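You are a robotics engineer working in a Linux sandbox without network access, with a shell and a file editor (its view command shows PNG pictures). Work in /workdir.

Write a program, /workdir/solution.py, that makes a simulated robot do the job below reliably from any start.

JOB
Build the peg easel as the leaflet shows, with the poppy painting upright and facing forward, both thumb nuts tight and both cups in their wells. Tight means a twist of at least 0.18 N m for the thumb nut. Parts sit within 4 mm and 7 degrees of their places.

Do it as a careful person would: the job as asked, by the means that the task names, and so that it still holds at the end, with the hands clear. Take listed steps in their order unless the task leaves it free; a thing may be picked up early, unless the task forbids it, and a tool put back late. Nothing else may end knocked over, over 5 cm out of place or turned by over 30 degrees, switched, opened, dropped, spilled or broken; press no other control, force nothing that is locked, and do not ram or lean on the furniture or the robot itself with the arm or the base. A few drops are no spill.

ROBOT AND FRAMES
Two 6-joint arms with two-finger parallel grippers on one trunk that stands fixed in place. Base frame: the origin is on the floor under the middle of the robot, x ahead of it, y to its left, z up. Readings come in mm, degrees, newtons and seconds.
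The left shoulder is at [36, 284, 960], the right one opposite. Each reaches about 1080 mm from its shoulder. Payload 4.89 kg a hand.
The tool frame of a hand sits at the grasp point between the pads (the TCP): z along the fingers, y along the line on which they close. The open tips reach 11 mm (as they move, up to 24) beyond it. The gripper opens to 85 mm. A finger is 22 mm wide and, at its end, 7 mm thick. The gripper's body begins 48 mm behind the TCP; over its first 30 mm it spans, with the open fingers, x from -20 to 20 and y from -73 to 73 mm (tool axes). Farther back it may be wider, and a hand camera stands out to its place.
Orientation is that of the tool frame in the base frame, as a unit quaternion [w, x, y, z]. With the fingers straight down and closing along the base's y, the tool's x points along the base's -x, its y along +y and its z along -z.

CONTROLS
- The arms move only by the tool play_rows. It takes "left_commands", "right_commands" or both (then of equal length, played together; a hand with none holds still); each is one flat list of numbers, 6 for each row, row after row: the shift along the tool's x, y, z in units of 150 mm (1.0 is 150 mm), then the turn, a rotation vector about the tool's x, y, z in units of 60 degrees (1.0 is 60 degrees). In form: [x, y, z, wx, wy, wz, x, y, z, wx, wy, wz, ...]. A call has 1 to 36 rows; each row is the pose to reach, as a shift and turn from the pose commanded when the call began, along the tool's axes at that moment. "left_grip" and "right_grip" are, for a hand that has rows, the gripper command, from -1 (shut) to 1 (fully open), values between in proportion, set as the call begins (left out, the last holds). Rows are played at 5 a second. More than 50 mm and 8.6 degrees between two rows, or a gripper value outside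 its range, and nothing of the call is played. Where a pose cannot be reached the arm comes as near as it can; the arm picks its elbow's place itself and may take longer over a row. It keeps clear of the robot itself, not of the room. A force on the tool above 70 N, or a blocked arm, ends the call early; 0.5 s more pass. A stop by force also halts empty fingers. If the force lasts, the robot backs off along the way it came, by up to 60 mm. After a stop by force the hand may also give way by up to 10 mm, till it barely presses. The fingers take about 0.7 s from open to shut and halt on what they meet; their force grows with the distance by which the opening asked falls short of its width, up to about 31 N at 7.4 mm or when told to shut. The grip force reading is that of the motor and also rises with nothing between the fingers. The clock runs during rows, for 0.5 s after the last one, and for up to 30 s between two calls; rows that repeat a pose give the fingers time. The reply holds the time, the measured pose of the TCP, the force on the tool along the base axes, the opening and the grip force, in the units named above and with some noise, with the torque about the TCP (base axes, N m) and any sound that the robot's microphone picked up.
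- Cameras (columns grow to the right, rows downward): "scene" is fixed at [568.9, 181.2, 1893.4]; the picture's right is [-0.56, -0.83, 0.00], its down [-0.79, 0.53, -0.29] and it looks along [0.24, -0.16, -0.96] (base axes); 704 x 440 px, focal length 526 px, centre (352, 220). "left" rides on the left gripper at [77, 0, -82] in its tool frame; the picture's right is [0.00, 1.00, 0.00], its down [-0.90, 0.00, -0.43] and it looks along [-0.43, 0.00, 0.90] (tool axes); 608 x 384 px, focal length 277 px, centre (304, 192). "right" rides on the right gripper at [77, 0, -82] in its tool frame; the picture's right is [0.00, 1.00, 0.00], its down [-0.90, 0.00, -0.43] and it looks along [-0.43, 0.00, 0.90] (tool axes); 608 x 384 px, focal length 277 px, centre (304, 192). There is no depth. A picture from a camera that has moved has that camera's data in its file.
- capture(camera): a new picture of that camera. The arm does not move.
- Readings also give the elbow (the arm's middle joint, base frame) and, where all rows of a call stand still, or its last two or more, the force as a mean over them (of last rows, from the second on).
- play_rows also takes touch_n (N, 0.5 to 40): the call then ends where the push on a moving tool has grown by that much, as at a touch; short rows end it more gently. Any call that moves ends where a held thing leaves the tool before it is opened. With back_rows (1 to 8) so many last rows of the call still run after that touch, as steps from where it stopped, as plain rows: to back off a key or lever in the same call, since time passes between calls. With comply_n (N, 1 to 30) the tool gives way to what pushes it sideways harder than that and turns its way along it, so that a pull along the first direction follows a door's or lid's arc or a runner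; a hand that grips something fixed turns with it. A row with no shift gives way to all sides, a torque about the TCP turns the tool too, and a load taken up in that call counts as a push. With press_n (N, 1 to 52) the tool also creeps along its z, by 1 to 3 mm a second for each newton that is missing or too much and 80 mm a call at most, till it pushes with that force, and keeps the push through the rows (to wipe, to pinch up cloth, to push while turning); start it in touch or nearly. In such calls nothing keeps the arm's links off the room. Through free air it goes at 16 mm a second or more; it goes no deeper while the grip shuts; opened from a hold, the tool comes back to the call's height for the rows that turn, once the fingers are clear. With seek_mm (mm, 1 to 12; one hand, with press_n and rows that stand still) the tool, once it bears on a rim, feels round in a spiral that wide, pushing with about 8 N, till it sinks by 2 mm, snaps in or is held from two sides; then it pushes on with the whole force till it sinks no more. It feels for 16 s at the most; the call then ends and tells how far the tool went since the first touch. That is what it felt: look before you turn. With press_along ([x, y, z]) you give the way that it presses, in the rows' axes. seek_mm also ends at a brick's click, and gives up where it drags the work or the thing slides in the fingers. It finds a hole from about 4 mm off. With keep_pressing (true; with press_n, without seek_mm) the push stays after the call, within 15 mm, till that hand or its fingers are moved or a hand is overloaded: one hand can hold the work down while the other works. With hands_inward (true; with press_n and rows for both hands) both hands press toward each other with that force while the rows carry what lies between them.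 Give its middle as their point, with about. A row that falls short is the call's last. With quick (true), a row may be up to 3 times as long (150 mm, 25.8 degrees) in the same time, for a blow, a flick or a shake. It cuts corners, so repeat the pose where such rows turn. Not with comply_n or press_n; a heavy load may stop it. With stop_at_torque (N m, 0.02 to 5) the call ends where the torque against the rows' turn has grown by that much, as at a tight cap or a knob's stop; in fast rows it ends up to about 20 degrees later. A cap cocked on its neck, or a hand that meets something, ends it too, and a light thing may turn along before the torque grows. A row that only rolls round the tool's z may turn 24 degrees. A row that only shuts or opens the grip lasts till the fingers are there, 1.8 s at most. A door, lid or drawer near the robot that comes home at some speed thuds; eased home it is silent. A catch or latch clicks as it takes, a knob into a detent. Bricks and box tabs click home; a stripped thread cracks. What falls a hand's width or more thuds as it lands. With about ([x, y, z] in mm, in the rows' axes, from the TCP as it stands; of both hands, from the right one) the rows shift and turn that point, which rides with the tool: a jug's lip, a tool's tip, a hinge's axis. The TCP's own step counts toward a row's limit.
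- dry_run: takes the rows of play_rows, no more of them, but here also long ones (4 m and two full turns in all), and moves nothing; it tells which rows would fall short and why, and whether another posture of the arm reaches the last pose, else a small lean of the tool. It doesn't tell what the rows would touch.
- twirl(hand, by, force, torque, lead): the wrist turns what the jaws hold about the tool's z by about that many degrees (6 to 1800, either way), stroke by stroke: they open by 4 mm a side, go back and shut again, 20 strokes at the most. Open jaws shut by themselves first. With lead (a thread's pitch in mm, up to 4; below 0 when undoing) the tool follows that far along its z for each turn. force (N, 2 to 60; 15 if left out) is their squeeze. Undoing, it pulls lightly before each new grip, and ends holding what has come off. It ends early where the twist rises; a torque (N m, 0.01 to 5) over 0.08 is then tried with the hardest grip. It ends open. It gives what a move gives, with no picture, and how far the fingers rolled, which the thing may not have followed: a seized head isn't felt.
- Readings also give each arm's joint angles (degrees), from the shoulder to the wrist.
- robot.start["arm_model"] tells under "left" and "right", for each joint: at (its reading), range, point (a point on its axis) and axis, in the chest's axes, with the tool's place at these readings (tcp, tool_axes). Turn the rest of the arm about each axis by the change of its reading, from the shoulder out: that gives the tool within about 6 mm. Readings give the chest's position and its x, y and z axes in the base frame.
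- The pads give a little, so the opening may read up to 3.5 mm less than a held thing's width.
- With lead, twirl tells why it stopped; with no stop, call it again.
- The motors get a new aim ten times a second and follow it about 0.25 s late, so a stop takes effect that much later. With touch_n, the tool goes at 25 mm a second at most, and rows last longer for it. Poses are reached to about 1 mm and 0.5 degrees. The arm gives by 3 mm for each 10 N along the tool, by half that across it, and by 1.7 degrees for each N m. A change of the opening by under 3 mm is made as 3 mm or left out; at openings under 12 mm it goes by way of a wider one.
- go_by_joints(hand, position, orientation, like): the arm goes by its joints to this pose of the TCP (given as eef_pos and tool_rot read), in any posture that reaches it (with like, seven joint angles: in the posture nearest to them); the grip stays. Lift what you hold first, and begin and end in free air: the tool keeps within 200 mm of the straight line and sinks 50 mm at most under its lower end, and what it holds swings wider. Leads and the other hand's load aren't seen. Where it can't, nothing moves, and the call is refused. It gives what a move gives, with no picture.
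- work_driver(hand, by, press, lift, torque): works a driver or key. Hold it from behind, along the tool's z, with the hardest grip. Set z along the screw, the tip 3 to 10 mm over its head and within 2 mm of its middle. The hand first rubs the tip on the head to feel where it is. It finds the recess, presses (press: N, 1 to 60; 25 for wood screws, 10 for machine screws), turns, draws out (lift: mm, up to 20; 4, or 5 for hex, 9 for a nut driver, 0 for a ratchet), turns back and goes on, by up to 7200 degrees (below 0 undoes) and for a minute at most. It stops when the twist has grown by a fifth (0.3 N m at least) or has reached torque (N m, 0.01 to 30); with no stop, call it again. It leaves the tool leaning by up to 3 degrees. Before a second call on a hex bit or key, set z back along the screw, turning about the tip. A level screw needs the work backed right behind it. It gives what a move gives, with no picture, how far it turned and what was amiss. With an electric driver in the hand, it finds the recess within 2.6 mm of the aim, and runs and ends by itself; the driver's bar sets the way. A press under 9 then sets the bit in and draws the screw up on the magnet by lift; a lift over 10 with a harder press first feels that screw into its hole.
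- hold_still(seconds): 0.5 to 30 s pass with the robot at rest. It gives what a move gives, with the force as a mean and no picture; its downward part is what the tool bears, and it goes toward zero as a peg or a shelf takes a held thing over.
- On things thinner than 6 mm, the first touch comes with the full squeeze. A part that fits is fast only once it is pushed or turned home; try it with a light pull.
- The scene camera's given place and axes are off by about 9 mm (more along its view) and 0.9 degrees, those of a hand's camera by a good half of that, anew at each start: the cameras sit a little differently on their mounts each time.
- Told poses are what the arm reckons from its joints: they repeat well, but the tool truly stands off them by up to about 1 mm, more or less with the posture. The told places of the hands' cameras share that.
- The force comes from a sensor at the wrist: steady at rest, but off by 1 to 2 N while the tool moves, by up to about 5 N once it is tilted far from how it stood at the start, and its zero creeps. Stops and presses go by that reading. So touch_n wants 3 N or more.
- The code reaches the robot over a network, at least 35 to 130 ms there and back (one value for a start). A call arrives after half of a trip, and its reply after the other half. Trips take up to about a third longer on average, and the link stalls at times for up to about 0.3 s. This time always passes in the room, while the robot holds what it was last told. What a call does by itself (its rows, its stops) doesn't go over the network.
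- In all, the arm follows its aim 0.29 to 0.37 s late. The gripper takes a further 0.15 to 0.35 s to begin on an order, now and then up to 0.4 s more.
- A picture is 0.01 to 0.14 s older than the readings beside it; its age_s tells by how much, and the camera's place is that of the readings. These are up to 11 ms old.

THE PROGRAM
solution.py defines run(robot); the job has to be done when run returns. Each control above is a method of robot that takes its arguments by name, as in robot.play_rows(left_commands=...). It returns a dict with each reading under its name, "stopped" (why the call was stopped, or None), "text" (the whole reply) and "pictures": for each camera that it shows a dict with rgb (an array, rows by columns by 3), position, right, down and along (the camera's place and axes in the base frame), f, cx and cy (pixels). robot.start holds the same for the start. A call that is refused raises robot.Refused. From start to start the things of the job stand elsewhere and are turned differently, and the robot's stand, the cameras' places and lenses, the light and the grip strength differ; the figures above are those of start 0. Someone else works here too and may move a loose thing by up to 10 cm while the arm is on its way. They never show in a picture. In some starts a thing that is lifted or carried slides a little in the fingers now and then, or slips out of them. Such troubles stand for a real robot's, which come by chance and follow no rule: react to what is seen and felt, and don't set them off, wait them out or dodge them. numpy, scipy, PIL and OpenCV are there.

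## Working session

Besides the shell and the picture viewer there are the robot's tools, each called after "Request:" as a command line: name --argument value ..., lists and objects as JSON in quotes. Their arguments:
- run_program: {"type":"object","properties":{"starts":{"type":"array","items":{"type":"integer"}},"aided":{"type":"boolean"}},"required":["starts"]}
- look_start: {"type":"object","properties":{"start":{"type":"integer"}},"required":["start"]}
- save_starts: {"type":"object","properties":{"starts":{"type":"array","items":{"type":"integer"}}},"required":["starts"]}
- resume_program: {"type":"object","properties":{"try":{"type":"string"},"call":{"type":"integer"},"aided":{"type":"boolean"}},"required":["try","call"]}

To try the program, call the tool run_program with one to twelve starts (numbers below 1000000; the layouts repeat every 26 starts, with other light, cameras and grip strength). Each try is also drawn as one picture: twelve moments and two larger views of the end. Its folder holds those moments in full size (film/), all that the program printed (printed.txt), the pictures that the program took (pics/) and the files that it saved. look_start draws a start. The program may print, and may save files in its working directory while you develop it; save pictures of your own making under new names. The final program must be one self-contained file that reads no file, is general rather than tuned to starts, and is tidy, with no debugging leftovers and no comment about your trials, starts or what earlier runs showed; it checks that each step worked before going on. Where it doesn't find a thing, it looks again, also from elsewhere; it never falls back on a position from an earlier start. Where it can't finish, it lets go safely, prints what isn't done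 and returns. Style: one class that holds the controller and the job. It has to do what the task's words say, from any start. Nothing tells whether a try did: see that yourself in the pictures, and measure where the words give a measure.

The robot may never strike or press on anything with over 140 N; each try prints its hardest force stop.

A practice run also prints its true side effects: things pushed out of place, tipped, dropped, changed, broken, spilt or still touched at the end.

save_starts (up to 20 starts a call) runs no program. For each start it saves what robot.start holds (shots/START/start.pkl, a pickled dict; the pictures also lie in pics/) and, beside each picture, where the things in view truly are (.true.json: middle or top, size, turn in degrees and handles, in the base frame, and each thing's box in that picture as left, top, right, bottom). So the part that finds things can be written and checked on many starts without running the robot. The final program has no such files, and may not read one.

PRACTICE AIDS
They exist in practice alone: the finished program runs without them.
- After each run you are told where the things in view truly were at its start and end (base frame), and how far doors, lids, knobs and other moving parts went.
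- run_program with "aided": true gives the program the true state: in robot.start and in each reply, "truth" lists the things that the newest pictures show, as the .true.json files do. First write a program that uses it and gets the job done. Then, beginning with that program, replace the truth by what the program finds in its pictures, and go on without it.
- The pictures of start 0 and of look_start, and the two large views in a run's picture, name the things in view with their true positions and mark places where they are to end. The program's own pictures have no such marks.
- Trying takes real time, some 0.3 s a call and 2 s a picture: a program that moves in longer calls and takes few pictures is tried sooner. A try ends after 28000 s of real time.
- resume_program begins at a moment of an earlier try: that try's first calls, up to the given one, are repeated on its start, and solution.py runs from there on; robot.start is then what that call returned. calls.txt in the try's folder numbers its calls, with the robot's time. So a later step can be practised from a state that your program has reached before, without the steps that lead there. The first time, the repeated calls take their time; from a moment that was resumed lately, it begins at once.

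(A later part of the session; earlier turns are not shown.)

```bash
cd /workdir; cat runs/078_start2037/pics/987_left.json | head -c 1200; echo; grep -l "pai 5.1" runs/*/log.txt; grep -h VERDICT $(grep -l "pai 5.1" runs/*/log.txt); sed -n 200,450p src/10_head.py
```

```text
{"position": [706.5, 316.9, 915.9], "right": [0.3721, 0.784, -0.497], "down": [0.9227, -0.2543, 0.2898], "along": [0.1009, -0.5664, -0.818], "f": 277.4, "cx": 304.0, "cy": 192.0, "age_s": 0.141}
runs/061_start1001/log.txt
[1048] VERDICT FAILED upr 0.3 | upr 1.0 | peg 19.4 BAD tilt 16 yaw 0 | peg 0.9 | led 2.6 | pai 5.1 BAD tilt 0 yaw 1 | hol 2.4 | rai 2.1 | nut 1.6 | nut 0.7 | cup 0.6 | cup 0.6
    return shift(*-carry(attitude, middle)[:2], -carry(attitude, cloud)[:, 2].min()) @ attitude


def shape(name, boxes=(), rods=(), holes=(), rests=(EYE,), lays=(), twins=(EYE,), colour="wood", enough=0.68):
    """A model: its solids, the edges that a picture shows, how it may be found lying (best first), how else
    it can be laid and its equivalent poses."""
    edges, cloud = [np.zeros((0, 14))], []
    for k, (place, half) in enumerate(boxes):
        rows = box_edges(place, half)
        for other in list(boxes[:k]) + list(boxes[k + 1:]):
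            rows = rows[distances(rows[:, :3], *other) > 0.3]
        edges.append(rows)
        cloud += [rows[::3, :3], carry(place, half * (np.indices((2, 2, 2)).reshape(3, -1).T * 2 - 1))]
    for place, half in rods:
        cloud += [carry(place, ring(half[0], 12)[0] + z * half[2] * UP) for z in (-1, 0, 1)]
    cloud = np.vstack(cloud)
    middle = (cloud.min(0) + cloud.max(0)) / 2
    rests, lays = ([resting(attitude, cloud, middle) for attitude in group] for group in (rests, [rests[0], *lays]))
    return Record(name=name, boxes=boxes, rods=rods, holes=holes, edges=np.vstack(edges), cloud=cloud, middle=middle,
                  radius=length(cloud - middle).max(), rests=rests, lays=lays, twins=twins, colour=colour,
                  round=not boxes, solids=[(*s, False) for s in boxes] + [(*s, True) for s in rods], grasps=[],
                  enough=enough)


def outline(model, eye, focal):
    """Points, tangents, outward directions and kinds (0 crease, 1 silhouette, 2 hole) of the visible edges."""
    rows = np.vstack([model.edges] + [rod_edges(place, half, eye) for place, half in model.rods])
    is_open = model is CUP and unit(eye - 30 * UP)[2] > 0.3
    rows = rows[rows[:, 2] < 23] if is_open else rows
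    sight = eye - rows[:, :3]
    facing = np.c_[(sight * rows[:, 6:9]).sum(1), (sight * rows[:, 9:12]).sum(1)]
    pixels = focal * facing * rows[:, 12:] / (sight ** 2).sum(1)[:, None]
    seen = (facing > 0).any(1) & ~((facing > 0).all(1) & (pixels.min(1) < 2.5))
    rows, facing = rows[seen], facing[seen]
    parts = [(rows[:, :3], rows[:, 3:6], rows[:, 6:9] + rows[:, 9:12], 1 - (facing > 0).all(1))]
    for points, tangents, out, normal in model.holes:
        if unit(eye - points[0]) @ normal > 0.3:
            parts.append((points, tangents, out, np.full(len(points), 2)))
    points, tangents, out, kinds = (np.concatenate(p) for p in zip(*parts))
    seen = ~np.any([hidden(points, eye, *solid) for solid in model.solids], axis=0)
    if model is CUP:
        points[kinds < 2, :2] *= 0.962 + 0.0028 * points[kinds < 2, 2:]
    if is_open:
        floor, along, outward = ring(15.45, 28)
        inside = length((floor + (eye - floor) * 29 / (eye[2] - 1))[:, :2]) < 14.5
        seen = np.r_[seen & ((kinds == 2) | (inside.sum() < 9)), inside]
        parts = (points, tangents, out, kinds), (floor + UP, along, outward, np.zeros(len(floor), int))
        points, tangents, out, kinds = (np.concatenate(p) for p in zip(*parts))
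    return points[seen], tangents[seen], out[seen], kinds[seen]


# ---------------------------------------------------------------- the hand

LENS = frame([76.6, 0, -81.6], [-0.4302, 0, 0.9027], [-0.9027, 0, -0.4302])
SIGHT = frame([0, 0, 12], [0, 0, 12] - LENS[:3, 3], [0, 1, 0])
COMPLIANCE = np.array([0.15, 0.15, 0.3])


def tip(gap):
    """How far the fingertips reach beyond the TCP at this opening."""
    return np.sqrt(57.15 ** 2 - (gap / 2 - 6) ** 2) - 33.15


@lru_cache(maxsize=None)
def hand_balls(gap):
    """Rows of centre and radius of balls that fill the hand, in the tool frame."""
    y, z = gap / 2, tip(gap)
    knuckle = -68 - 20 * (gap / 85) ** 2
    finger = [(x, y + 3.5, z - d, 3.5) for x in (-7.5, 0, 7.5) for d in (3.5, 11, 19, 27, 34)]
    finger += [(x, y + t, z, 0) for x in (-11, 11) for t in (0, 7)]
    finger += [(x, y + 7.5, z - d, 6) for x in (-5, 5) for d in (13, 23, 33)]
    finger += [(x, y + 10, z - 48, 11) for x in (-9, 9)] + [(x, y / 2 + 11, z / 2 - 65, 11) for x in (-9, 9)]
    finger += [(0, y + 23, z - 52, 13), (0, y / 2 + 40, (z - 52 + knuckle) / 2, 14), (0, 56, knuckle, 14),
               (0, 13, -68, 21), (0, 22, -88, 22), (84, 7, -98, 19)]
    finger = np.array(finger, float)
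    body = [(0, 0, -d, 42) for d in (122, 148, 175, 205)] + [(0, 0, -242, 64), (0, 0, -265, 62),
                                                             (-44, 0, -102, 25), (55, 0, -115, 10)]
    return np.vstack([finger, finger * [1, -1, 1, 1], body])


def span(gap):
    """Points in the space between the fingers, in the tool frame."""
    return np.array([(0, y * gap, tip(gap) - d) for y in (-0.3, -0.1, 0.1, 0.3) for d in (6, 22, 38)])


# Shares of the shoulder, the elbow and the wrist's three corners in a ball's centre, and its radius.
ARM_BALLS = np.array([(1 - t, t, -1, 1, 0, 100) for t in (0.3, 0.5, 0.7, 0.85, 1)]
                     + [(0, 1 - t, t, 0, 0, min(102 - 48 * t, 92)) for t in np.linspace(0, 1, 10)]
                     + [(0, 0, 1 - t, t, 0, 66) for t in (-0.2, 0.3, 0.65, 1)]
                     + [(0, 0, 0, 1 - t, t, 64) for t in (-0.25, 0.5)])


def finger_mask(gap, lens, picture):
    """Where a hand's picture shows its own fingers."""
    y, z = gap / 2, tip(gap)
    pieces = [[(11.5, y - 0.3, z + 0.5), (11.5, y + 8, z + 0.5), (11.5, y - 0.3, z - 38), (11.5, y + 8, z - 38)],
              [(11, y + 2, z - 6), (11, y + 14, z - 6), (11, y + 2, z - 45), (11, y + 16, z - 45)],
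              [(20, y + 1, z - 38), (20, y + 18, z - 38), (20, 2, -70), (20, 22, -70)],
              [(15, y + 8, z - 38), (15, y + 33, z - 43), (15, 70, -72), (15, y + 8, z - 60)]]
    mask = np.zeros(picture.rgb.shape[:2], np.uint8)
    for piece in pieces:
        corners = np.vstack([piece, np.array(piece) * [-1, 1, 1]])
        for side in (1, -1):
            pixels = project(picture, lens, corners * [1, side, 1])[0]
            cv2.fillConvexPoly(mask, cv2.convexHull(np.int32(np.round(pixels))), 1)
    return mask


def pinch(point, tilt, width, place=EYE, cost=0.0):
    """Both grasps whose fingertips end at point, closing along y and leaning by tilt from -z, in the axes of place."""
    tool = place @ shift(*point) @ turn("y", 180 + tilt) @ shift(z=-tip(width))
    return [Record(pose=tool @ turn("z", roll), width=width, cost=cost) for roll in (0, 180)]


def pinches(place, width, depth, spots, tilts):
    """Grasps on a bar along place's x whose top is at place; spots and tilts map values to their costs."""
    grasps = []
    for spot, spot_cost in spots.items():
        for tilt, tilt_cost in tilts.items():
            sin = np.sin(np.radians(tilt))
            point = [spot - min(depth, 20) / 2 * sin, 0, 11 * abs(sin) - depth]
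            grasps += pinch(point, tilt, width, place, spot_cost + tilt_cost)
    return grasps


def leaning(*tilts, each=0.03):
    return {sign * tilt: each * tilt for tilt in tilts for sign in (1, -1)}


# ---------------------------------------------------------------- the kit

LEAN = 12.0
MAST = shift(0, 14.6, 55) @ turn("x", -LEAN)
FOOTPRINT = np.array([110.0, 103.0, 300.0])
SOCKET_DEPTH = 36.0
UPRIGHT_DEPTH, PEG_HEAD = 16.0, 17.4
BOARD_THICKNESS = 6.0
TABLE_COLOUR = np.array([163.0, 177.0, 173.0])
THREAD_LENGTH, THREAD_PITCH = 7.0, 1.0
NUT_TORQUES = 0.27, 0.24, 0.22
PEG_OPENING, NUT_OPENING, LEDGE_OPENING = 13, 34, 68
STROKE = 167.0
EASY_REACH, FULL_REACH = 800.0, 830.0
FIELD = np.array(list(product(range(-75, 76, 15), [-8], (22, 32))))
STRETCHER = np.array(list(product(range(-75, 76, 15), [8], (26, 104))))
STEEP, LEVEL = (45, 60, 72), (65, 80, 90)
ALL_ROUND = [turn("z", a) for a in range(0, 360, 15)]
ON_END = [turn("y", 90), turn("y", -90)]

BASE = shape(
    "base",
    [box((-110, -19, -44.5), (110, 19, 0), MAST), box((-110, -102.5, 16), (110, -54.5, 30))]
    + [box((x - 10.6, -102, 0), (x + 10.6, 102, 16)) for x in (-89.8, 89.8)],
    holes=[square_hole(MAST @ shift(x), 20.7, 16.6) for x in (-60, 60)]
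    + [round_hole(shift(x, -78.5, 30), 34.6) for x in (-45, 45)])
UPRIGHT = shape(
    "upright", [box((-10, -8, 0), (10, 8, 240))], [rod(240, 270, 2.5)],
    [round_hole(turn("x", 90 * s) @ shift(0, 56 * s, 8), 7) for s in (1, -1)],
    rests=[turn("x", -90), turn("y", 90)], lays=[turn("y", 90)], twins=[EYE, turn("z", 180)])
LEDGE = shape(
    "ledge", [box((-110, -27, 0), (110, 27, 20)), box((-110, -27, 20), (110, -17.5, 29))],
    holes=[square_hole(shift(x, 11, z) @ turn("x", a), 20.7, 16.6) for x in (-60, 60) for z, a in ((20, 0), (0, 180))],
    rests=[EYE, turn("x", 169), turn("x", 90), turn("x", -90)], lays=ON_END)
HOLDER = shape(
    "holder", [box((-80, -27, 9), (80, 27, 23)), box((-80, -27, 0), (80, -19.5, 9)), box((-80, 20, 0), (80, 27, 9))],
    holes=[square_hole(shift(x, 11, z) @ turn("x", a), 20.7, 16.6) for x in (-60, 60) for z, a in ((23, 0), (9, 180))],
    rests=[turn("x", a) for a in (0, 180, 90, -90)], lays=ON_END)
RAIL = shape(
    "rail", [box((-80, -12, 0), (80, 12, 16))],
    holes=[round_hole(shift(x, 0, z) @ turn("x", a), 8.6) for x in (-60, 60) for z, a in ((16, 0), (0, 180))],
    rests=[EYE, turn("x", 90)], lays=ON_END, twins=[EYE, turn("z", 180)])
PAINTING = shape("painting", [box((-90, -8, 0), (90, 8, 130))], rests=[EYE, turn("x", 90), turn("x", 104)],
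                 lays=[*ON_END, DOWN], colour="canvas", enough=0.35)
PEG = shape("peg", rods=[rod(0, PEG_HEAD, 7.7), rod(-23.5, 0, 2.7), rod(-26, -23.5, 1.7)],
            rests=[turn("y", 90), EYE, turn("y", 180)], twins=ALL_ROUND, colour="red", enough=0.5)
NUT = shape("nut", rods=[rod(5, 14, 12.7), rod(0, 5, 7.7)],
            holes=[round_hole(shift(z=14), 6), round_hole(turn("x", 180), 7.8)],
            rests=[EYE, turn("y", 40), turn("y", 90), turn("y", 180)], lays=[turn("y", 90)], twins=ALL_ROUND,
            colour="brass", enough=0.48)
CUP = shape("cup", rods=[rod(0, 30, 16.6)], holes=[round_hole(shift(z=30), 34.1)],
            rests=[EYE, turn("y", 20), turn("y", 90)], lays=[turn("y", 90)], twins=ALL_ROUND, colour="metal",
            enough=0.55)
BLOCK = shape("peg block", [box((-40.5, -13, 0), (40.5, 13, 30))],
              holes=[round_hole(shift(x, 0, 30), 7) for x in (-27, 27)], enough=0.6)
RACK = shape("rack", [box((-60, y - 6, 0), (60, y + 6, 20)) for y in (-15, 15)])
BOARD = shape("parts board", [box((-150, -130, 0), (150, 130, BOARD_THICKNESS)),
                              box((140, -130, BOARD_THICKNESS), (150, 130, 18))], colour="board", enough=0.58)
STOCK = [(BASE, 1), (BOARD, 2), (LEDGE, 1), (HOLDER, 1), (PAINTING, 1), (UPRIGHT, 2), (RAIL, 1), (BLOCK, 1),
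         (CUP, 2), (NUT, 2), (PEG, 2)]

BASE.grasps = (pinches(MAST, 38, 30, {0: 0}, leaning(0, 15, 30))
               + pinches(shift(0, -78.5, 30), 48, 20, {0: 1}, leaning(0, 15, 30, 45)))
UPRIGHT.grasps = pinches(frame([0, -8, 0], [0, -1, 0], [-1, 0, 0]), 20, 13.5,
                         {65: 0, 80: 0.3, 100: 0.8, 120: 1.5}, leaning(0, 8, 18, 30, each=0.02))
UPRIGHT.grasps += pinches(frame([10, 0, 0], [1, 0, 0], [0, -1, 0]), 16, 16,
                          {80: 2, 110: 2.5}, leaning(0, 20, 40, each=0.02))
for end in (1, -1):
    LEDGE.grasps += pinches(shift(z=20), 54, 17.5, {95 * end: 0}, {end * t: 0.01 * t for t in (20, 30, 40)})
LEDGE.grasps += pinches(shift(z=20), 54, 17.5, {0: 0}, leaning(0, 20))
HOLDER.grasps = pinches(shift(z=23), 54, 20, {0: 0, -15: 0.5, 15: 0.5}, leaning(0, 10, 20, 30))
RAIL.grasps = pinches(shift(z=16), 24, 13.5, {0: 0, -20: 0.5, 20: 0.5}, leaning(0, 15, 30))
for bar, faces in (
        (LEDGE, [(0, 20, 0, 54, 17), (0, 0, 180, 54, 16), (-27, 14.5, 90, 29, 20), (27, 10, -90, 20, 20)]),
        (HOLDER, [(0, 23, 0, 54, 20), (0, 0, 180, 54, 20), (-27, 11.5, 90, 23, 20), (27, 11.5, -90, 23, 20)]),
        (RAIL, [(0, 16, 0, 24, 13.5), (-12, 8, 90, 16, 20)])):
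    for (y, z, roll, width, depth), end in product(faces, (1, -1)):
        bar.grasps += pinches(shift(0, y, z) @ turn("x", roll), width, depth,
                              {end * (bar.cloud[:, 0].max() - 25): 4}, {end * 45: 0})
PAINTING.grasps = pinches(shift(z=130), 16, 17, {0: 0, -15: 0.5, 15: 0.5}, leaning(0, 10, 20, 30))
for end in (1, -1):
    for bar, across in (([79 * end, 8, 65], [1, 0, 0]), ([0, 8, 65 + 54 * end], UP)):
        PAINTING.grasps += pinches(frame(bar, [0, 1, 0], across), 22, 8.5, {0: 3}, leaning(40, 50))
    for edge in (shift(z=130), turn("x", 180)):
        PAINTING.grasps += pinches(edge, 16, 30, {75 * end: 4}, {45 * end: 0})
for tilt in (0, 20, 40, 55, 65, 80):
    PEG.grasps += pinch([min(11 * np.cos(np.radians(tilt)) - 6, 0.5) * (tilt > 45) - 2 * (25 < tilt < 45), 0, 3.5],
                        tilt, 16, cost=0.015 * tilt)
for off, depth in product((0, -5, 5), (6, 4)):
    PEG.grasps += pinch([off, -4, -depth], 0, 44, turn("x", 90), cost=5 - depth / 2)
for (spot, width), tilt in product(((9, 16), (3, 16), (-3, 16), (-13, 5.4)), (70, 90, 110)):
    PEG.grasps += pinch([11 * abs(np.cos(np.radians(tilt))) - 5.5, 0, spot], tilt, width, cost=3 - spot / 15)
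PEG.grasps += pinch([-3, 0, 8], 130, 16, cost=3)
NUT.grasps = pinch([0, 0, 3], 0, 26) + pinch([-8, 0, 9], 90, 26, cost=2) + pinch([0, 0, 11.5], 180, 26, cost=2)
for tilt, point in ((25, [-3, 0, 7.2]), (45, [-3, 0, 10.3]), (55, [-3, 0, 11.5]), (135, [-3, 0, 4])):
    NUT.grasps += pinch(point, tilt, 26, cost=1)
NUT_GRASP = pinch([0, 0, 5], 0, 26)[0].pose
for tilt in (0, 10, 20, 35, 50):
    sin = np.sin(np.radians(tilt))
    CUP.grasps += pinch([-8 * sin, 0, 14 + 8 * sin], tilt, 34, cost=0.03 * tilt)
for tilt, point in ((40, [-5, 0, 12]), (90, [-7, 0, 15]), (130, [-6, 0, 13]), (140, [-5, 0, 14]), (180, [0, 0, 16])):
    CUP.grasps += pinch(point, tilt, 34, cost=2)


# ---------------------------------------------------------------- pictures

def project(picture, lens, points):
    """Pixels and depths of points, seen from the pose lens."""
    local = (np.asarray(points, float) - lens[:3, 3]) @ lens[:3, :3]
    return picture.centre + picture.f * local[..., :2] / np.maximum(local[..., 2:], 1), local[..., 2]


def balanced(rgb, gains):
    """A picture with its colours scaled; burnt-out red or blue is made up from the other two."""
    image = np.float32(rgb * gains)
    guess = image[..., 1:2] ** 1.5 / np.sqrt(image[..., ::-1] + 1)
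    return np.minimum(np.where(rgb > 250, np.maximum(image, guess), image), 255)


def sample(image, pixels):
    pixels = np.float32(pixels)
    return cv2.remap(image, pixels[..., 0], pixels[..., 1], cv2.INTER_CUBIC, borderMode=cv2.BORDER_REPLICATE)
```

```bash
cd /workdir; sed -n 321,480p runs/078_start2037/log.txt | grep -v "pegs\|back t" | cut -c1-230
```

```text
[549] EXAMINED holder like 0.9 height -0.7 miss [0.3 0.4] lean 0.4 HOME
[549]     TRUE top canvas holder [715.0, -52.0, 973.0] 81.0 12 on mast [ -1.1 -11.9 216.4]
[549] === install rail t 1150.5 real 1577
[553] inspect left rail [649.47 271.7  751.36] yaw 82.2 tilt 10.7 like 0.93 2
[553] grasp left rail cost 2.2 open 38 tip [0.  0.  2.5] z [ 0.  0. -1.] x [-1.  0. -0.] 
[557]   last look rail [0.95 0.93 0.94] points 152
[559]     l  {'touch_n': 6} pos [646.2 272.  770.2] F [-0.7  0.   0.9] T [ 0.02 -0.06  0.02] gap 38.0  
[560]     l  {'left_grip': -1.0} pos [646.2 272.  770.2] F [-0.9 -0.1  0.7] T [ 0.02 -0.08  0.  ] gap 23.9  
[562]   grip like 0.77 change [ 0.01  0.47  0.2   0.12 -0.03 -0.  ]
[569]   grip like 0.76 change [ 0.03 -0.22  1.02  0.16 -0.94 -0.01]
[573]   grip2 like 0.81 change [ 0.04 -0.04 -0.03  0.18 -0.46  0.07]
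[573]   fit base [-0.01 -0.11 -0.19  0.06  0.03 -0.01] part [-0.02 -0.01  0.04 -0.47 -0.02 -0.  ] like [0.93 0.   0.75 0.93] tops [ 0.1 -0.7 -0.1] [-0.7  1.2 -0.2]
[580]   grip2 like 0.74 change [-0.15  0.06 -2.4   0.14  1.74  0.22]
[580]   fit base [-0.01 -0.34 -0.68  0.02  0.04 -0.  ] part [ 0.06  0.06  0.85  0.12 -0.03 -0.14] like [0.91 0.   0.   0.71 0.84 0.73] tops [ 0.2 -0.6 -0.3] [-1.   1.4 -0.5]
[584]   fit base [-0.05  0.17 -0.08  0.04  0.03 -0.08] part [-0.11  0.01  0.07  0.01  0.02  0.02] like [0.92 0.   0.   0.74 0.78 0.71] tops [-0.1 -0.4 -0.2] [-1.   1.4 -0.4]
[584]   aligned [ 0.38 -0.32  0.29  0.1   0.01 -0.24]
[585]     l  {'touch_n': 5} pos [ 687.9  -46.9 1044.2] F [-1.7  0.7  5.3] T [-0.26 -0.03 -0.03] gap 23.9  
[586]   left 25.9
[588]   grip2 like 0.81 change [ 0.44 -0.01 -0.45  0.1  -3.93 -0.05]
[588]   fit base [ 0.   -0.02 -0.03 -0.02 -0.01  0.  ] part [-0.09 -0.02 -0.05 -0.02 -0.04  0.04] like [0.93 0.   0.77 0.86] tops [-0.1 -0.7 -0.5] [-1.1  1.   0.5]
[588]   entered True 25.3
[589]     l  {'touch_n': 6} pos [ 692.2  -49.9 1018.9] F [-0.9  0.5  1.9] T [-0.04 -0.1   0.02] gap 23.9 stopped in row 10 (left hand): TOUCH 
[589]   left -0.1
[598]   fit base [ 0.23  0.64  0.01  0.1  -0.22  0.06] part  like [0.91 0.89] tops [-0.1  0.6  0. ] [-0.9  0.7 -0.1]
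[598]   fit base [-0.04 -0.11 -0.2  -0.04 -0.05  0.04] part [ 0.8  -0.71 -0.29  0.93  0.35 -0.53] like [0.91 0.89 0.91 0.87] tops [ 0.   0.2 -0. ] [-1.5  0.2 -0.2]
[598] EXAMINED rail like 0.89 height -0.2 miss [0.1 1.1] lean 1.1 HOME
[598]     TRUE head rail [696.0, -49.0, 1002.0] -100.0 12 on mast [ -0.9   0.8 248.1]
[598] === install nut t 1243.9 real 1674
[606] inspect left nut [822.65 252.96 752.1 ] yaw 0.3 tilt 0.8 like 0.89 3
[606] grasp left nut cost 2.3 open 40 tip [0. 0. 3.] z [ 0.  0. -1.] x [-1.  0. -0.] 
[610]   last look nut [0.92 0.92 0.84 0.93] points 64
[612]     l  {'touch_n': 6} pos [822.1 254.2 771.5] F [-0.4  0.3  0.2] T [-0.03 -0.08  0.02] gap 40.3  
[613]     l  {'left_grip': -1.0} pos [822.1 254.3 771.5] F [-0.7  0.6  0.6] T [-0.04 -0.11  0.01] gap 25.6  
[615]   grip like 0.86 change [-0.91  0.4  -0.77  0.14  0.46  0.  ]
[618]   grip like 0.87 change [-0.29  0.24 -0.24 -0.13  2.05 -0.01]
[621]   grip2 like 0.82 change [ 1.94 -0.4  -2.56 -0.41  1.97 -0.02]
[621]   fit base [-0.   -0.09 -0.09  0.12 -0.01 -0.03] part [ 0.22 -0.05 -0.26 -0.33  0.    0.02] like [0.94 0.74 0.89 0.6 ] tops [ 0.6 -0.3 -0.1] [-0.3 -0.1  0. ]
[628]   grip2 like 0.78 change [-1.24  0.19  2.06  0.15 -1.08  0.02]
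[628]   fit base [-0.11 -0.18 -0.4   0.    0.05 -0.07] part [ 0.1   0.04 -0.17  0.5  -0.05 -0.03] like [0.93 0.94 0.74 0.88 0.71 0.53] tops [ 1.5  0.4 -0. ] [0.1 0.4 0.3]
[632]   fit base [-0.2   0.49  0.24 -0.02 -0.07  0.01] part [ 0.31  0.02 -0.63  0.14  0.35 -0.01] like [0.91 0.94 0.74 0.9  0.72 0.51] tops [1.3 0.2 0.1] [0.2 0.4 0.1]
[636]   fit base [ 0.17 -0.24 -0.01  0.03  0.04 -0.01] part [-0.26  0.14  0.21  0.25  0.58 -0.02] like [0.91 0.94 0.75 0.89 0.72 0.53] tops [ 1.3  0.1 -0. ] [0.5 0.3 0. ]
[640]   fit base [ 0.26  0.25  0.31 -0.02 -0.05 -0.  ] part [ 0.48 -0.1  -0.34 -0.03 -1.39  0.  ] like [0.92 0.93 0.74 0.88 0.68 0.49] tops [1.2 0.2 0.1] [0.1 0.2 0.1]
[644]   fit base [-0.11 -0.17  0.28  0.    0.03  0.05] part [-0.88 -0.07  1.06  0.27  1.56 -0.02] like [0.92 0.94 0.74 0.88 0.69 0.51] tops [0.9 0.2 0.2] [0.2 0.4 0.3]
[644]   aligned [ 0.77 -0.14 -1.59 -0.2   1.63  0.08]
[646]     l  {'touch_n': 4} pos [ 679.1 -104.3 1040.2] F [-0.2  0.5  1.9] T [0.01 0.05 0.01] gap 25.6 stopped in row 9 (left hand): TOUCH 
[646]   entered True 5.5
[654]   fit base [-0.79  0.14 -0.13 -0.02 -0.08 -0.2 ] part  like [0.   0.92] tops [ 0.1 -0.5 -0. ] [-0.   0.2  0. ]
[654]   fit base [ 0.19  0.38  0.09  0.04  0.04 -0.01] part [-0.41 -0.04  5.04 -0.15 -0.42  0.03] like [0.   0.92 0.63 0.89] tops [ 0.4 -0.3 -0. ] [-0.   0.3  0. ]
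[654] EXAMINED nut like 0.8 height 5.0 miss [0.5] lean 0.9 not home
[654]     TRUE thumb nut [683.0, -107.0, 1023.0] 132.0 12 on mast [-59.7   0.3 268.9]
[654]     TRUE thumb nut [843.0, 341.0, 747.0] -82.0 0 on mast [407.8 -28.1 -19.5]
[654]   hands right 1 -0.5 nut [-0.87  0.   -0.48] [-0.48  0.    0.87] grip [ 0. -0. -1.] [-0.44  0.9  -0.  ]
[663]   fit base [-0.34 -0.83 -0.07 -0.   -0.05  0.08] part  like [0.89 0.96 0.   0.92] tops [ 0.5 -0.1 -0.2] [ 0.6  0.3 -0. ]
[663]   fit base [-0.08  0.08  0.19 -0.    0.01 -0.02] part [-0.62 -0.41  4.78 -0.45 -1.27 -0.  ] like [0.89 0.96 0.   0.92 0.77 0.   0.63 0.9 ] tops [ 0.3 -0.2 -0. ] [ 0.5  0.5 -0. ]
[665]     l  {'touch_n': 6} pos [759.6  47.2 839.6] F [3.1 0.1 3.7] T [ 0.51  0.17 -0.38] gap 68.5  
[666]     l  {'left_grip': -1.0} pos [759.5  47.3 839.5] F [2.9 0.9 4. ] T [ 0.48  0.18 -0.38] gap 54.0  
[669]     r  {'touch_n': 6} pos [ 679.7 -107.2 1043.4] F [ 0.1  1.1 -0.1] T [-0.17  0.01 -0.04] gap 34.4  
[671]     r  {'stop_at_torque': 0.12, 'right_grip': -0.51} pos [ 680.2 -107.7 1042.7] F [ 0.5  0.5 -0.3] T [-0.23  0.01 -0.04] gap 25.2  
[671]      stroke t 1380.3 j 166.9 Tz -0.009 other F [3.  0.8 0.5]
[673]     r  {'stop_at_torque': 0.12, 'right_grip': -0.51} pos [ 680.2 -107.6 1041.9] F [ 0.9  1.1 -0.5] T [-0.16  0.11 -0.03] gap 25.2  
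[673]      stroke t 1388.4 j 166.9 Tz -0.007 other F [3.3 0.9 0.2]
[675]     r  {'stop_at_torque': 0.12, 'right_grip': -0.51} pos [ 680.3 -107.6 1040.7] F [0.7 1.4 0.1] T [-0.27  0.06 -0.06] gap 25.2  
[675]      stroke t 1397.2 j 166.9 Tz 0.001 other F [3.1 1.  0.9]
[677]     r  {'stop_at_torque': 0.12, 'right_grip': -0.51} pos [ 680.4 -107.3 1039.7] F [ 0.7  1.  -0.4] T [-0.17  0.01 -0.03] gap 25.2  
[677]      stroke t 1406.1 j 167.0 Tz -0.006 other F [3.3 1.1 0.8]
[679]     r  {'stop_at_torque': 0.12, 'right_grip': -0.51} pos [ 680.6 -107.4 1039.1] F [ 0.1  0.6 -0.8] T [-0.17 -0.02 -0.01] gap 25.2  
[679]      stroke t 1414.9 j 167.1 Tz -0.025 other F [3.1 1.1 0.9]
[681]     r  {'stop_at_torque': 0.12, 'right_grip': -0.51} pos [ 681.  -107.4 1038.3] F [ 0.7  0.7 -0.2] T [-0.17  0.04 -0.04] gap 25.2  
[681]      stroke t 1423.3 j 166.8 Tz 0.003 other F [3.2 1.1 1.1]
[683]     r  {'stop_at_torque': 0.12, 'right_grip': -0.51} pos [ 680.5 -107.9 1038.7] F [ 0.7  1.4 -0.5] T [-0.21  0.08 -0.04] gap 25.2 stopped in row 11 (right hand): the torque grew by the amount asked 
[683]      stroke t 1430.4 j 27.8 Tz -0.009 other F [3.2 0.3 2.2]
[684]     r twirl {'hand': 'right', 'by': 90, 'force': 15, 'torque': 0.27, 'lead': 0.0} pos [ 680.9 -107.9 1038.8] F [ 0.3  1.1 -0.1] T [-0.16  0.05 -0.06] gap 38.4 the twist at the wrist rose to the torque asked for {'fingers rol
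[688]   tightened True t 1449.9
[694]   fit base [-0.71  0.79 -0.22  0.08 -0.1  -1.13] part  like [0.92 0.97] tops [ 0.2 -0.1  0. ] [-0.  -0.2 -0. ]
[694]   fit base [-0.02  0.11 -0.02  0.06 -0.01 -0.03] part [-0.41  0.25  0.88  0.6   0.01 -0.01] like [0.91 0.97 0.81 0.85] tops [ 0.1  0.  -0. ] [-0.4 -0.2 -0. ]
[694] EXAMINED nut like 0.85 height 1.2 miss [0.9] lean 1.7 HOME
[694]     TRUE thumb nut [684.0, -108.0, 1017.0] 120.0 12 on mast [-59.8  -0.2 262.8]
[694]     TRUE thumb nut [843.0, 341.0, 747.0] -82.0 0 on mast [409.3 -20.4 -18.7]
[701]   fit base [ 0.95 -1.1  -1.12 -0.08  0.21 -0.04] part  like [0.89 0.69] tops [-1.   0.1  0.1] [-0.1 -0.6  0.2]
[701]   fit base [-0.    0.    0.01  0.   -0.   -0.  ] part [-0.16 -0.13  1.1   0.15 -3.3   0.  ] like [0.89 0.69 0.6  0.25] tops [-1.   0.2  0.1] [-0.1 -0.6  0.2]
[701] EXAMINED peg like 0.59 height 1.2 miss [1.5] lean 3.6 HOME
[701]     TRUE easel peg [752.0, 2.0, 815.0] -93.0 82 on mast [58.6 -4.6 56.5]
[701]     TRUE easel peg [733.0, -116.0, 816.0] 88.0 82 on mast [-60.9  -7.   57. ]
[706]   fit base [-1.39  0.19  0.72 -0.09 -0.1   0.15] part  like [0.86 0.84] tops [ 0. -0. -0.] [ 0.3 -1.1 -0. ]
[706]   fit base [ 0.16  0.   -0.01  0.01 -0.01 -0.01] part [-0.52 -1.68  3.1   0.63 -3.66  0.01] like [0.86 0.84 0.63 0.56] tops [-0.   0.1 -0. ] [ 0.4 -1.   0. ]
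[706] EXAMINED peg like 0.63 height 2.8 miss [1.5] lean 5.6 not home
[706]     TRUE easel peg [752.0, 2.0, 815.0] -93.0 82 on mast [60.  -4.9 55.7]
[706]     TRUE easel peg [733.0, -116.0, 816.0] 88.0 82 on mast [-59.5  -7.   56.4]
[706] PULL
[706]   hands left -1 7.1 peg [ 0.87  0.   -0.48] [0.48 0.   0.87] grip [ 0.   -0.37  0.93] [ 0.   -0.93 -0.37]
[715]   fit base [-0.03  0.56 -1.06 -0.04  0.05  0.05] part  like [0.88 0.94 0.86 0.84] tops [1.1 0.4 0.1] [ 0.4 -1.4  0.1]
[715]   fit base [-0.   -0.02 -0.01  0.01 -0.01  0.  ] part [-0.61 -1.6   2.82  3.35 -4.77  0.13] like [0.89 0.94 0.85 0.84 0.26 0.   0.61 0.59] tops [1.1 0.5 0.2] [ 0.5 -1.4  0.1]
[718]     r  {'touch_n': 6} pos [ 724.1 -168.   837.4] F [ 0.2  2.7 -1.1] T [-0.03  0.06 -0.13] gap 68.5  
[719]     r  {'right_grip': -1.0} pos [ 724.  -168.   837.4] F [-0.6  2.3 -1.1] T [-0.02  0.03 -0.15] gap 54.0  
[722]     l  {'touch_n': 6} pos [ 690.4 -108.9  808.4] F [0.3 0.8 4.7] T [0.12 0.71 0.  ] gap 13.2  
[723]     l  {'touch_n': 3} pos [ 693.4 -108.7  809.1] F [-0.3  1.   4.7] T [ 0.12  0.71 -0.04] gap 13.2 stopped in row 8 (left hand): TOUCH 
[724]     l  {'left_grip': -1.0} pos [ 693.4 -108.7  809. ] F [0.3 0.6 4.6] T [0.13 0.71 0.  ] gap 5.7  
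[725]     l  {'touch_n': 4} pos [ 690.  -108.6  808.3] F [0.3 0.8 4.2] T [0.13 0.66 0.01] gap 5.7 stopped in row 9 (left hand): TOUCH 
[737]   fit base [-0.07 -1.2   0.74 -0.11 -0.03 -0.06] part  like [0.81 0.81] tops [-0.6 -1.  -0. ] [ 0.1 -0.9 -0. ]
[737]   fit base [ 0.03 -0.   -0.01 -0.   -0.    0.01] part [-0.07 -0.85  0.68  0.18 -0.61 -0.11] like [0.81 0.81 0.44 0.65] tops [-0.5 -1.  -0. ] [ 0.1 -0.9 -0. ]
[737] EXAMINED peg like 0.62 height 0.5 miss [0.9] lean 0.6 HOME
[737]     TRUE easel peg [752.0, 2.0, 815.0] -93.0 82 on mast [60.  -4.5 56.1]
[737]     TRUE easel peg [730.0, -116.0, 815.0] 91.0 79 on mast [-60.   -3.5  56.5]
[737] === install nut t 1551.5 real 2096
```

```bash
cd /workdir; cat dev/lib.py; cat src/30_see.py
```

```text
import pickle,sys,types,time,glob; sys.path.insert(0,'/workdir'); sys.path.insert(0,'/workdir/dev')
open('/workdir/tmp/all.py','w').write(''.join(open(f).read() for f in sorted(glob.glob('/workdir/src/*.py'))))
exec(compile(''.join(open(f).read() for f in sorted(glob.glob('/workdir/src/*.py'))),'/workdir/tmp/all.py','exec'),globals())
from mont import mont,save
from truth import truth
np.set_printoptions(precision=2,suppress=True,linewidth=170)
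def builder(s): return EaselBuilder(types.SimpleNamespace(start=pickle.load(open(f'/workdir/shots/{s%26}/start.pkl','rb'))))
def draw(b,p,things,scale=2):
    o=cv2.resize(p.rgb,None,fx=scale,fy=scale,interpolation=cv2.INTER_CUBIC)
    for t in things:
        m=b.match(p,t,2.5)
        if m:
            for u,n,f,w in zip(m.pixels,m.normals,m.offsets,m.weights):
                cv2.circle(o,tuple(np.int32((u-n*f+.5)*scale)),1,(0,0,255) if abs(f)<1 and w>.3 else (255,0,0),-1)
    return o
def yaw_of(T): return np.degrees(np.arctan2(T[1,0],T[0,0]))
NAMES={'base':'easel base','upright':'easel upright','ledge':'canvas ledge','holder':'top canvas holder','rail':'head rail','painting':'poppy field painting','peg':'easel peg','nut':'thumb nut','cup':'dipper cup'}
MODELS={m.name:m for m in (BASE,UPRIGHT,LEDGE,HOLDER,RAIL,PAINTING,PEG,NUT,CUP,BLOCK,BOARD,RACK)}
def err(s,t):
    c=carry(t.pose,t.model.middle); T=[q for q in truth(s%26) if q['name']==NAMES.get(t.model.name) or (t.model is BOARD and 'board' in q['name'])]
    if not T: return f'{c}'
    q=min(T,key=lambda q:length(c-q['centre']))
    return f"{c-q['centre']} yaw {yaw_of(t.pose):.1f}/{q['yaw']} tilt {angle(t.pose[:3,2],UP):.0f}/{q['tilt']}"
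def crop(b,p,t,size=200,dots=True,centre=None,radius=None):
    pose=b.pose_in(p,t); c=carry(pose,t.model.middle) if centre is None else centre
    u,d=project(p,b.lens(p),c); r=(radius or t.model.radius*1.35)*p.f/max(d,1); k=size/(2*r)
    if d<30 or not(0<u[0]<608 and 0<u[1]<384): return None
    M=np.array([[k,0,size/2-k*u[0]],[0,k,size/2-k*u[1]]]); o=cv2.warpAffine(p.rgb,M,(size,size),flags=cv2.INTER_CUBIC)
    m=b.match(p,t,2.5) if dots else None
    if m:
        for q,n,f,w in zip(m.pixels,m.normals,m.offsets,m.weights):
            cv2.circle(o,tuple(np.int32(np.round(M@np.r_[q-n*f,1]))),1,(0,0,255) if abs(f)<1 and w>.3 else (255,0,255),-1)
    return o
def world(s):
    b=builder(s); b.mount,T=pickle.load(open(f'/workdir/tmp/w{s}.pkl','rb')); b.things=[b.new_thing(MODELS[n],p) for n,p in T]; b.base=b.things[0]; return b
class Un(pickle.Unpickler):
    def persistent_load(self, n): return MODELS[n]
def load(path):
    import solution
    st,n,extra=Un(open(path,'rb')).load(); b=builder(0); vars(b).update(st); return b,extra
def why(b,side,poses,gap,without=()):
    j,sp=b.solve_joints(side,poses); best=(99,)
    if sp.min()<3: return f'reach {sp.round()} {j[np.argmin(sp)].round()}'
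    for k,pose in enumerate(poses):
        balls=b.body(side,pose,gap); balls[:,3]+=4*(balls[:,3]>12)
        h=(balls[:,2]-740-balls[:,3])*6; i=np.argmin(h)
        if h[i]<best[0]: best=(round(h[i],1),'table',k,carry(inverse(pose),balls[i,:3]).round(),balls[i,3])
        for t in b.things:
            if any(t is w for w in without): continue
            for place,half,r in t.model.solids:
                d=(distances(balls[:,:3],b.where(t)@place,half,r)-balls[:,3])*(6 if t.model is BOARD else 1); i=np.argmin(d)
                if d[i]<best[0]: best=(round(d[i],1),t.model.name,k,carry(inverse(pose),balls[i,:3]).round(),balls[i,3])
    return best
import json
def pics_of(b,run,upto,first=1):
    out=[]
    for f in sorted(glob.glob(f'/workdir/runs/{run}/pics/*.png')):
        n,side=f.split('/')[-1][:-4].split('_')
        if side=='scene' or not first<=int(n)<=upto: continue
        s=json.load(open(f[:-4]+'.json')); told=frame(s['position'],s['along'],s['down']); o=OTHER[side]
        out.append(Record(side=side,rgb=cv2.imread(f)[...,::-1].copy(),f=s['f'],gap=85,layers={},centre=np.array([s['cx'],s['cy']])-.5,told=told,error=EYE,tools={side:told@inverse(LENS),o:b.rest_pose(o)},other=b.body(o,b.rest_pose(o),85),n=int(n)))
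    return out
_load=load
def load(path):
    b,e=_load(path); vars(b).setdefault('berth',0); return b,e
_load2=load
def load(path):
    b,e=_load2(path); vars(b).setdefault('gains',{s:np.ones(3) for s in SIDES}); return b,e
_load3=load
def load(path):
    b,e=_load3(path)
    for t in b.things: vars(t).setdefault('tries',0); vars(t).setdefault('fell',False)
    return b,e

    # ------------------------------------------------------------ pictures and edge fitting

    def capture(self, side):
        """A picture of a hand's camera; the hand's aim is set to where the camera's place says it is."""
        shot = self.call("capture", camera=side)["pictures"][side]
        told, other = frame(shot["position"], shot["along"], shot["down"]) @ self.trim[side], OTHER[side]
        self.aim[side] = told @ inverse(LENS)
        return Record(side=side, rgb=np.asarray(shot["rgb"]), f=shot["f"], gap=self.gap(side), layers={},
                      centre=np.array([shot["cx"], shot["cy"]]) - 0.5, told=told, error=EYE, tools=dict(self.aim),
                      read=self.tool(side) @ LENS, other=self.body(other, self.aim[other], self.gap(other)))

    def trim_cameras(self, pictures):
        """Takes out a steady offset between the place that a camera tells and the one that its hand's pose gives."""
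        for side in SIDES:
            own = [picture for picture in pictures if picture.side == side]
            slopes = np.reshape([np.c_[p.told[:3, :3], np.eye(3)] for p in own], (-1, 6))
            errors = np.ravel([(p.read - p.told)[:3, 3] for p in own])
            offset = np.linalg.solve(slopes.T @ slopes + np.diag([0.02] * 3 + [0.2] * 3), slopes.T @ errors)[:3]
            if length(offset) > 0.9:
                self.trim[side], self.aim[side] = shift(*offset), self.tool(side)
                for picture in own:
                    picture.told = picture.told @ self.trim[side]

    def balance_cameras(self, pictures):
        """Takes out each camera's colour cast and dimness, by the table's top: it is bluer than what lies on it."""
        x, y = self.grid(self.window() + [[120, 0], [-70, 0]], 10.0)
        points = np.c_[x.ravel(), y.ravel(), np.full(x.size, self.table.height)]
        for side in {picture.side for picture in pictures}:
            colours = np.vstack([self.shown_at(p, "colours", points)[self.in_sight(p, points)]
                                 for p in pictures if p.side == side])
            order = np.argsort((colours[:, 2] + 4) / (colours[:, 0] + 4))
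            gains = TABLE_COLOUR / np.median(colours[order[len(order) * 3 // 4:]], axis=0)
            self.gains[side] = gains / min(gains[1], 1)
        for picture in pictures:
            picture.layers.clear()

    def lens(self, picture):
        return picture.told @ self.mount[picture.side] @ picture.error

    def layer(self, picture, name):
        """A picture prepared for one purpose: how much it shows of some colour, or a mask of the fingers or of the
        backdrop (the floor and wide grey faces, against which a cup's colour tells nothing)."""
        if name not in picture.layers:
            if name == "fingers":
                mask = finger_mask(picture.gap, LENS @ self.mount[picture.side], picture)
                image = cv2.dilate(mask, np.ones((7, 7), np.uint8))
            elif name == "backdrop":
                lens, pixels = self.lens(picture), np.dstack(np.indices(picture.rgb.shape[:2])[::-1])
                sights = np.dstack([(pixels - picture.centre) / picture.f, np.ones(pixels.shape[:2])]) @ lens[:3, :3].T
                depths = (lens[2, 3] - self.table.height) / np.maximum(-sights[..., 2], 0.01)
                ahead = lens[0, 3] + sights[..., 0] * depths
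                grey = np.uint8(self.layer(picture, "metal") > 0.4)
                wide = cv2.morphologyEx(grey, cv2.MORPH_OPEN, np.ones((61, 61), np.uint8))
                image = np.float32(cv2.dilate(wide | (ahead < (self.table.near or 0)), np.ones((5, 5), np.uint8)))
            else:
                image = cv2.GaussianBlur(balanced(picture.rgb, self.gains[picture.side]), (0, 0), 0.7)
                r, g, b = cv2.split(image + 4)
                if name == "red":
                    image = np.clip(13 * (r - 2 * g + b) / (r + g + b) - 0.75, 0, 1)
                elif name == "brass":
                    glare = (g > 0.955 * r) & (r > 0.93 * g) & (g > 190) & (b < 0.9 * g)
                    image = np.maximum(np.clip(10 * (g - b) / (g + b) - 2.2, 0, 1) * (r > 0.9 * g), glare)
                elif name in ("wood", "board"):
                    image = r + g - 1.6 * b
                elif name == "metal":
                    r, g, b = cv2.split(np.log(cv2.GaussianBlur(image, (0, 0), 1.0) + 8))
                    pink, warm = (r + b) / 2 - g, r - b
                    table = min(np.percentile(np.r_[0, pink[(warm < 0.15) & (g > 4.6)]], 25), -0.04)
                    image = np.float32(np.clip(60 * (pink - table - 0.022), 0, 1) * np.clip(12 * (0.24 - warm), 0, 1))
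                elif name == "rim":
                    image = np.maximum(b - cv2.GaussianBlur(b, (0, 0), 1.6), 0)
                elif name == "canvas":
                    image = b
            picture.layers[name] = image
        return picture.layers[name]

    def shown_at(self, picture, name, points):
        return sample(self.layer(picture, name), project(picture, self.lens(picture), points[None])[0])[0]

    def pose_in(self, picture, thing):
        for side, held in self.held.items():
            if held is thing:
                return picture.tools[side] @ thing.grip
        return self.where(thing)

    def unblocked(self, eye, points, balls, poses):
        """Which points can be seen from eye past an arm's balls and past things, given as pairs of model and pose."""
        rays = points - eye
        balls = balls[(balls[:, 3] > 3) & (length(balls[:, :3] - eye) - balls[:, 3] < length(rays).max(initial=0))]
        along = np.clip(rays @ (balls[:, :3] - eye).T / (rays ** 2).sum(1)[:, None], 0, 1)
        free = (length(eye + along[..., None] * rays[:, None] - balls[:, :3]) > balls[:, 3] + 1).all(1)
        for model, pose in poses:
            middle = carry(pose, model.middle) - eye
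            along = np.clip(rays @ middle / (rays ** 2).sum(1), 0, 1)
            if model is not BOARD and (length(along[:, None] * rays - middle) < model.radius).any():
                for place, half, is_rod in model.solids:
                    free &= ~hidden(points, eye, pose @ place, half, is_rod)
        return free

    def in_sight(self, picture, points, without=None, border=4):
        """Which points the picture shows, hidden neither by an arm nor by a thing other than without."""
        lens = self.lens(picture)
        pixels, depth = project(picture, lens, points)
        size = np.array(picture.rgb.shape[1::-1])
        seen = (depth > 25) & (depth < 650) & ((pixels > border) & (pixels < size - 1 - border)).all(-1)
        u, v = np.int32(np.clip(pixels, 0, size - 1) + 0.5).T
        seen &= self.layer(picture, "fingers")[v, u] == 0
        if seen.any():
            poses = [(t.model, self.pose_in(picture, t)) for t in self.things if t is not without]
            seen[seen] = self.unblocked(lens[:3, 3], points[seen], picture.other, poses)
        return seen

    def match(self, picture, thing, reach, slack=0):
        """The edges of the picture within reach pixels of a thing's outline, shifted as a whole by up to slack."""
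        pose, lens, model = self.pose_in(picture, thing), self.lens(picture), thing.model
        points, tangents, out, kinds = outline(model, carry(inverse(pose), lens[:3, 3]), picture.f)
        world = carry(pose, points)
        is_floor = (kinds == 0) & (model is CUP and 2 in kinds)
        seen = self.in_sight(picture, world + 20 * is_floor[:, None] * unit(lens[:3, 3] - world), thing)
        if seen.sum() < 5:
            return None
        points, world, kinds = points[seen], world[seen], kinds[seen]
        pixels = project(picture, lens, world)[0]
        along = unit(project(picture, lens, carry(pose, points + tangents[seen]))[0] - pixels)
        normals = along[:, ::-1] * [1, -1]
        outward = project(picture, lens, carry(pose, points + out[seen]))[0] - pixels
        normals *= np.where((outward * normals).sum(1) < 0, -1, 1)[:, None]
        steps = np.arange(-reach - slack - 2, reach + slack + 2.1, 0.5)
        spots = pixels[:, None] + steps[:, None] * normals[:, None]

        def slope(name):
            profile = sum(sample(self.layer(picture, name), spots + k * along[:, None]) for k in (-0.8, 0.8))
            return (profile[:, :-2] - profile[:, 2:]) / 2

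        colours = slope("colours")
        strength = length(colours)
        if model.colour == "wood":
            strength *= np.where((colours @ [1, 1, -1.6] < 0) & (kinds[:, None] > 0), 0.4, 1)
        elif model.colour in ("red", "brass"):
            tinted = np.clip(cv2.blur(slope(model.colour), (7, 1)) * 8, 0.3, 2)
            strength *= np.choose(kinds[:, None], [1, tinted, colours.sum(2) > 0])
        shiny = model is CUP and pose[2, 2] > 0.6 and 2 in kinds
        if shiny:
            strength = np.where(kinds[:, None] == 2, 2 * sample(self.layer(picture, "rim"), spots)[:, 1:-1], strength)
        steps, rows = steps[1:-1], np.arange(len(points))
        centres = np.zeros(len(points))
        if slack:
            shifts = np.indices((2 * slack + 1,) * 2).reshape(2, -1).T - slack
            shifts = shifts[length(shifts) <= slack]
            soft = cv2.blur(np.float32(strength / (strength + 20)), (5, 1))
            votes = soft[rows, np.int32(np.round((shifts @ normals.T - steps[0]) * 2))].mean(1)
            centres = normals @ shifts[np.argmax(votes * (1 - 0.1 * length(shifts) / slack))]
        inner = strength[:, 1:-1]
        peaks = (inner >= strength[:, :-2]) & (inner > strength[:, 2:])
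        best = 1 + np.argmax(peaks * inner * np.exp(-((steps[1:-1] - centres[:, None]) / reach) ** 2), axis=1)
        before, top, after = (strength[rows, best + k] for k in (-1, 0, 1))
        offsets = steps[best] + np.clip(0.25 * (after - before) / np.maximum(2 * top - before - after, 1e-3), -1, 1)
        found = peaks[rows, best - 1] & (top > 6) & (np.abs(offsets - centres) < reach + 0.5)
        worth = np.choose(kinds, [0.4, 0.1, 1.0] if shiny else [0.4, 0.5, 0.7] if model is CUP else [0.5, 1.0, 2.5])
        raised = (world[:, 2] > self.table.height + BOARD_THICKNESS + 3) | (model is BOARD)
        return Record(picture=picture, thing=thing, points=points, normals=normals, offsets=offsets,
                      pixels=pixels + offsets[:, None] * normals, weights=found * np.minimum(top / 18, 1),
                      worth=worth * np.where(raised, 1, 0.3))

    def unknown(self, owner, key, spread, pivot=EYE):
        """An unknown of a fit: the pose owner[key] may be off by about spread (mm, degrees) in the axes of pivot."""
        return Record(owner=owner, key=key, spread=np.array(spread, float), pivot=pivot, start=owner[key],
                      x=np.zeros(6), thing=None)

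    def freedom(self, thing, spread, pivot=None):
        """The unknown for a thing's grip, seat or pose, as it is held, mounted or loose."""
        if self.is_held(thing):
            key, middle = "grip", shift(z=12)
        elif thing.seat is not None:
            key, middle = "seat", thing.seat
        else:
            key, middle = "pose", shift(*carry(thing.pose, thing.model.middle))
        unknown = self.unknown(vars(thing), key, spread, middle if pivot is None else pivot)
        unknown.thing = thing
        return unknown

    def drifts(self, pictures):
        """The unknowns for how far the arms' postures put the cameras off, against that of the first picture."""
        for picture in pictures:
            picture.error = EYE
        return [self.unknown(vars(p), "error", [1.2, 1.2, 1.2, 0.15, 0.15, 0.15]) for p in pictures[1:]]

    def residuals(self, match, unknowns):
        """Pixel errors of matched edges and their slopes over the unknowns."""
        picture, thing = match.picture, match.thing
        pose, lens = self.pose_in(picture, thing), self.lens(picture)
        world = carry(pose, match.points)
        pixels, depth = project(picture, lens, world)
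        errors = ((pixels - match.pixels) * match.normals).sum(1)
        inward = -((pixels - picture.centre) * match.normals).sum(1)
        push = np.c_[match.normals * picture.f, inward] / depth[:, None] @ lens[:3, :3].T
        slopes = np.zeros((len(errors), 6 * len(unknowns)))
        for k, unknown in enumerate(unknowns):
            if unknown.owner is vars(picture) or unknown.key == picture.side:
                sign, pivot = -1, lens
            elif unknown.thing is thing:
                sign, pivot = 1, pose @ inverse(getattr(thing, unknown.key)) @ unknown.pivot @ shift(*unknown.x[:3])
            elif unknown.thing is not None and unknown.thing.model is BASE and thing.seat is not None:
                sign, pivot = 1, unknown.pivot @ shift(*unknown.x[:3])
            else:
                continue
            lever = np.radians(np.cross(world - pivot[:3, 3], push))
            slopes[:, 6 * k:6 * k + 6] = sign * np.c_[push @ pivot[:3, :3], lever @ pivot[:3, :3]]
        return errors, slopes

    def fit(self, pictures, unknowns, reaches=(5, 3, 2, 1.5), slack=0, also=()):
        """Adjusts the unknowns till the outlines of their things (and of also) lie on the pictures' edges."""
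        things = [u.thing for u in unknowns if u.thing] + list(also)
        prior = np.concatenate([0.5 / u.spread for u in unknowns]) ** 2
        for stage, reach in enumerate(reaches):
            matches = [self.match(p, t, reach, 0 if stage else slack) for p in pictures for t in things]
            matches = [m for m in matches if m]
            if not matches:
                break
            trust = np.concatenate([m.weights for m in matches])
            for scale in (2 + slack * (not stage), 0.6, 0.35, 0.35):
                errors, slopes = (np.concatenate(p) for p in zip(*(self.residuals(m, unknowns) for m in matches)))
                weighted = slopes.T * trust / (1 + (errors / (scale * reach)) ** 2) ** 2
                x = np.concatenate([u.x for u in unknowns])
                x -= np.linalg.solve(weighted @ slopes + np.diag(prior), weighted @ errors + prior * x)
                for unknown, part in zip(unknowns, x.reshape(-1, 6)):
                    unknown.x = part
                    step = unknown.pivot @ twist(part) @ inverse(unknown.pivot)
                    unknown.owner[unknown.key] = step @ unknown.start if unknown.thing else unknown.start @ step
        for side, thing in self.held.items():
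            if thing:
                thing.pose = self.aim[side] @ thing.grip

    def agreement(self, pictures, thing, tolerance=1.0):
        """The share of a thing's outline that lies on edges of the pictures, and how many points tell."""
        hits, total = 0.0, 0.0
        for match in filter(None, (self.match(picture, thing, 2.5) for picture in pictures)):
            hits += (match.worth * match.weights * np.exp(-(match.offsets / (1.3 * tolerance)) ** 4)).sum()
            total += match.worth.sum()
        return hits / (total + 3), total
```

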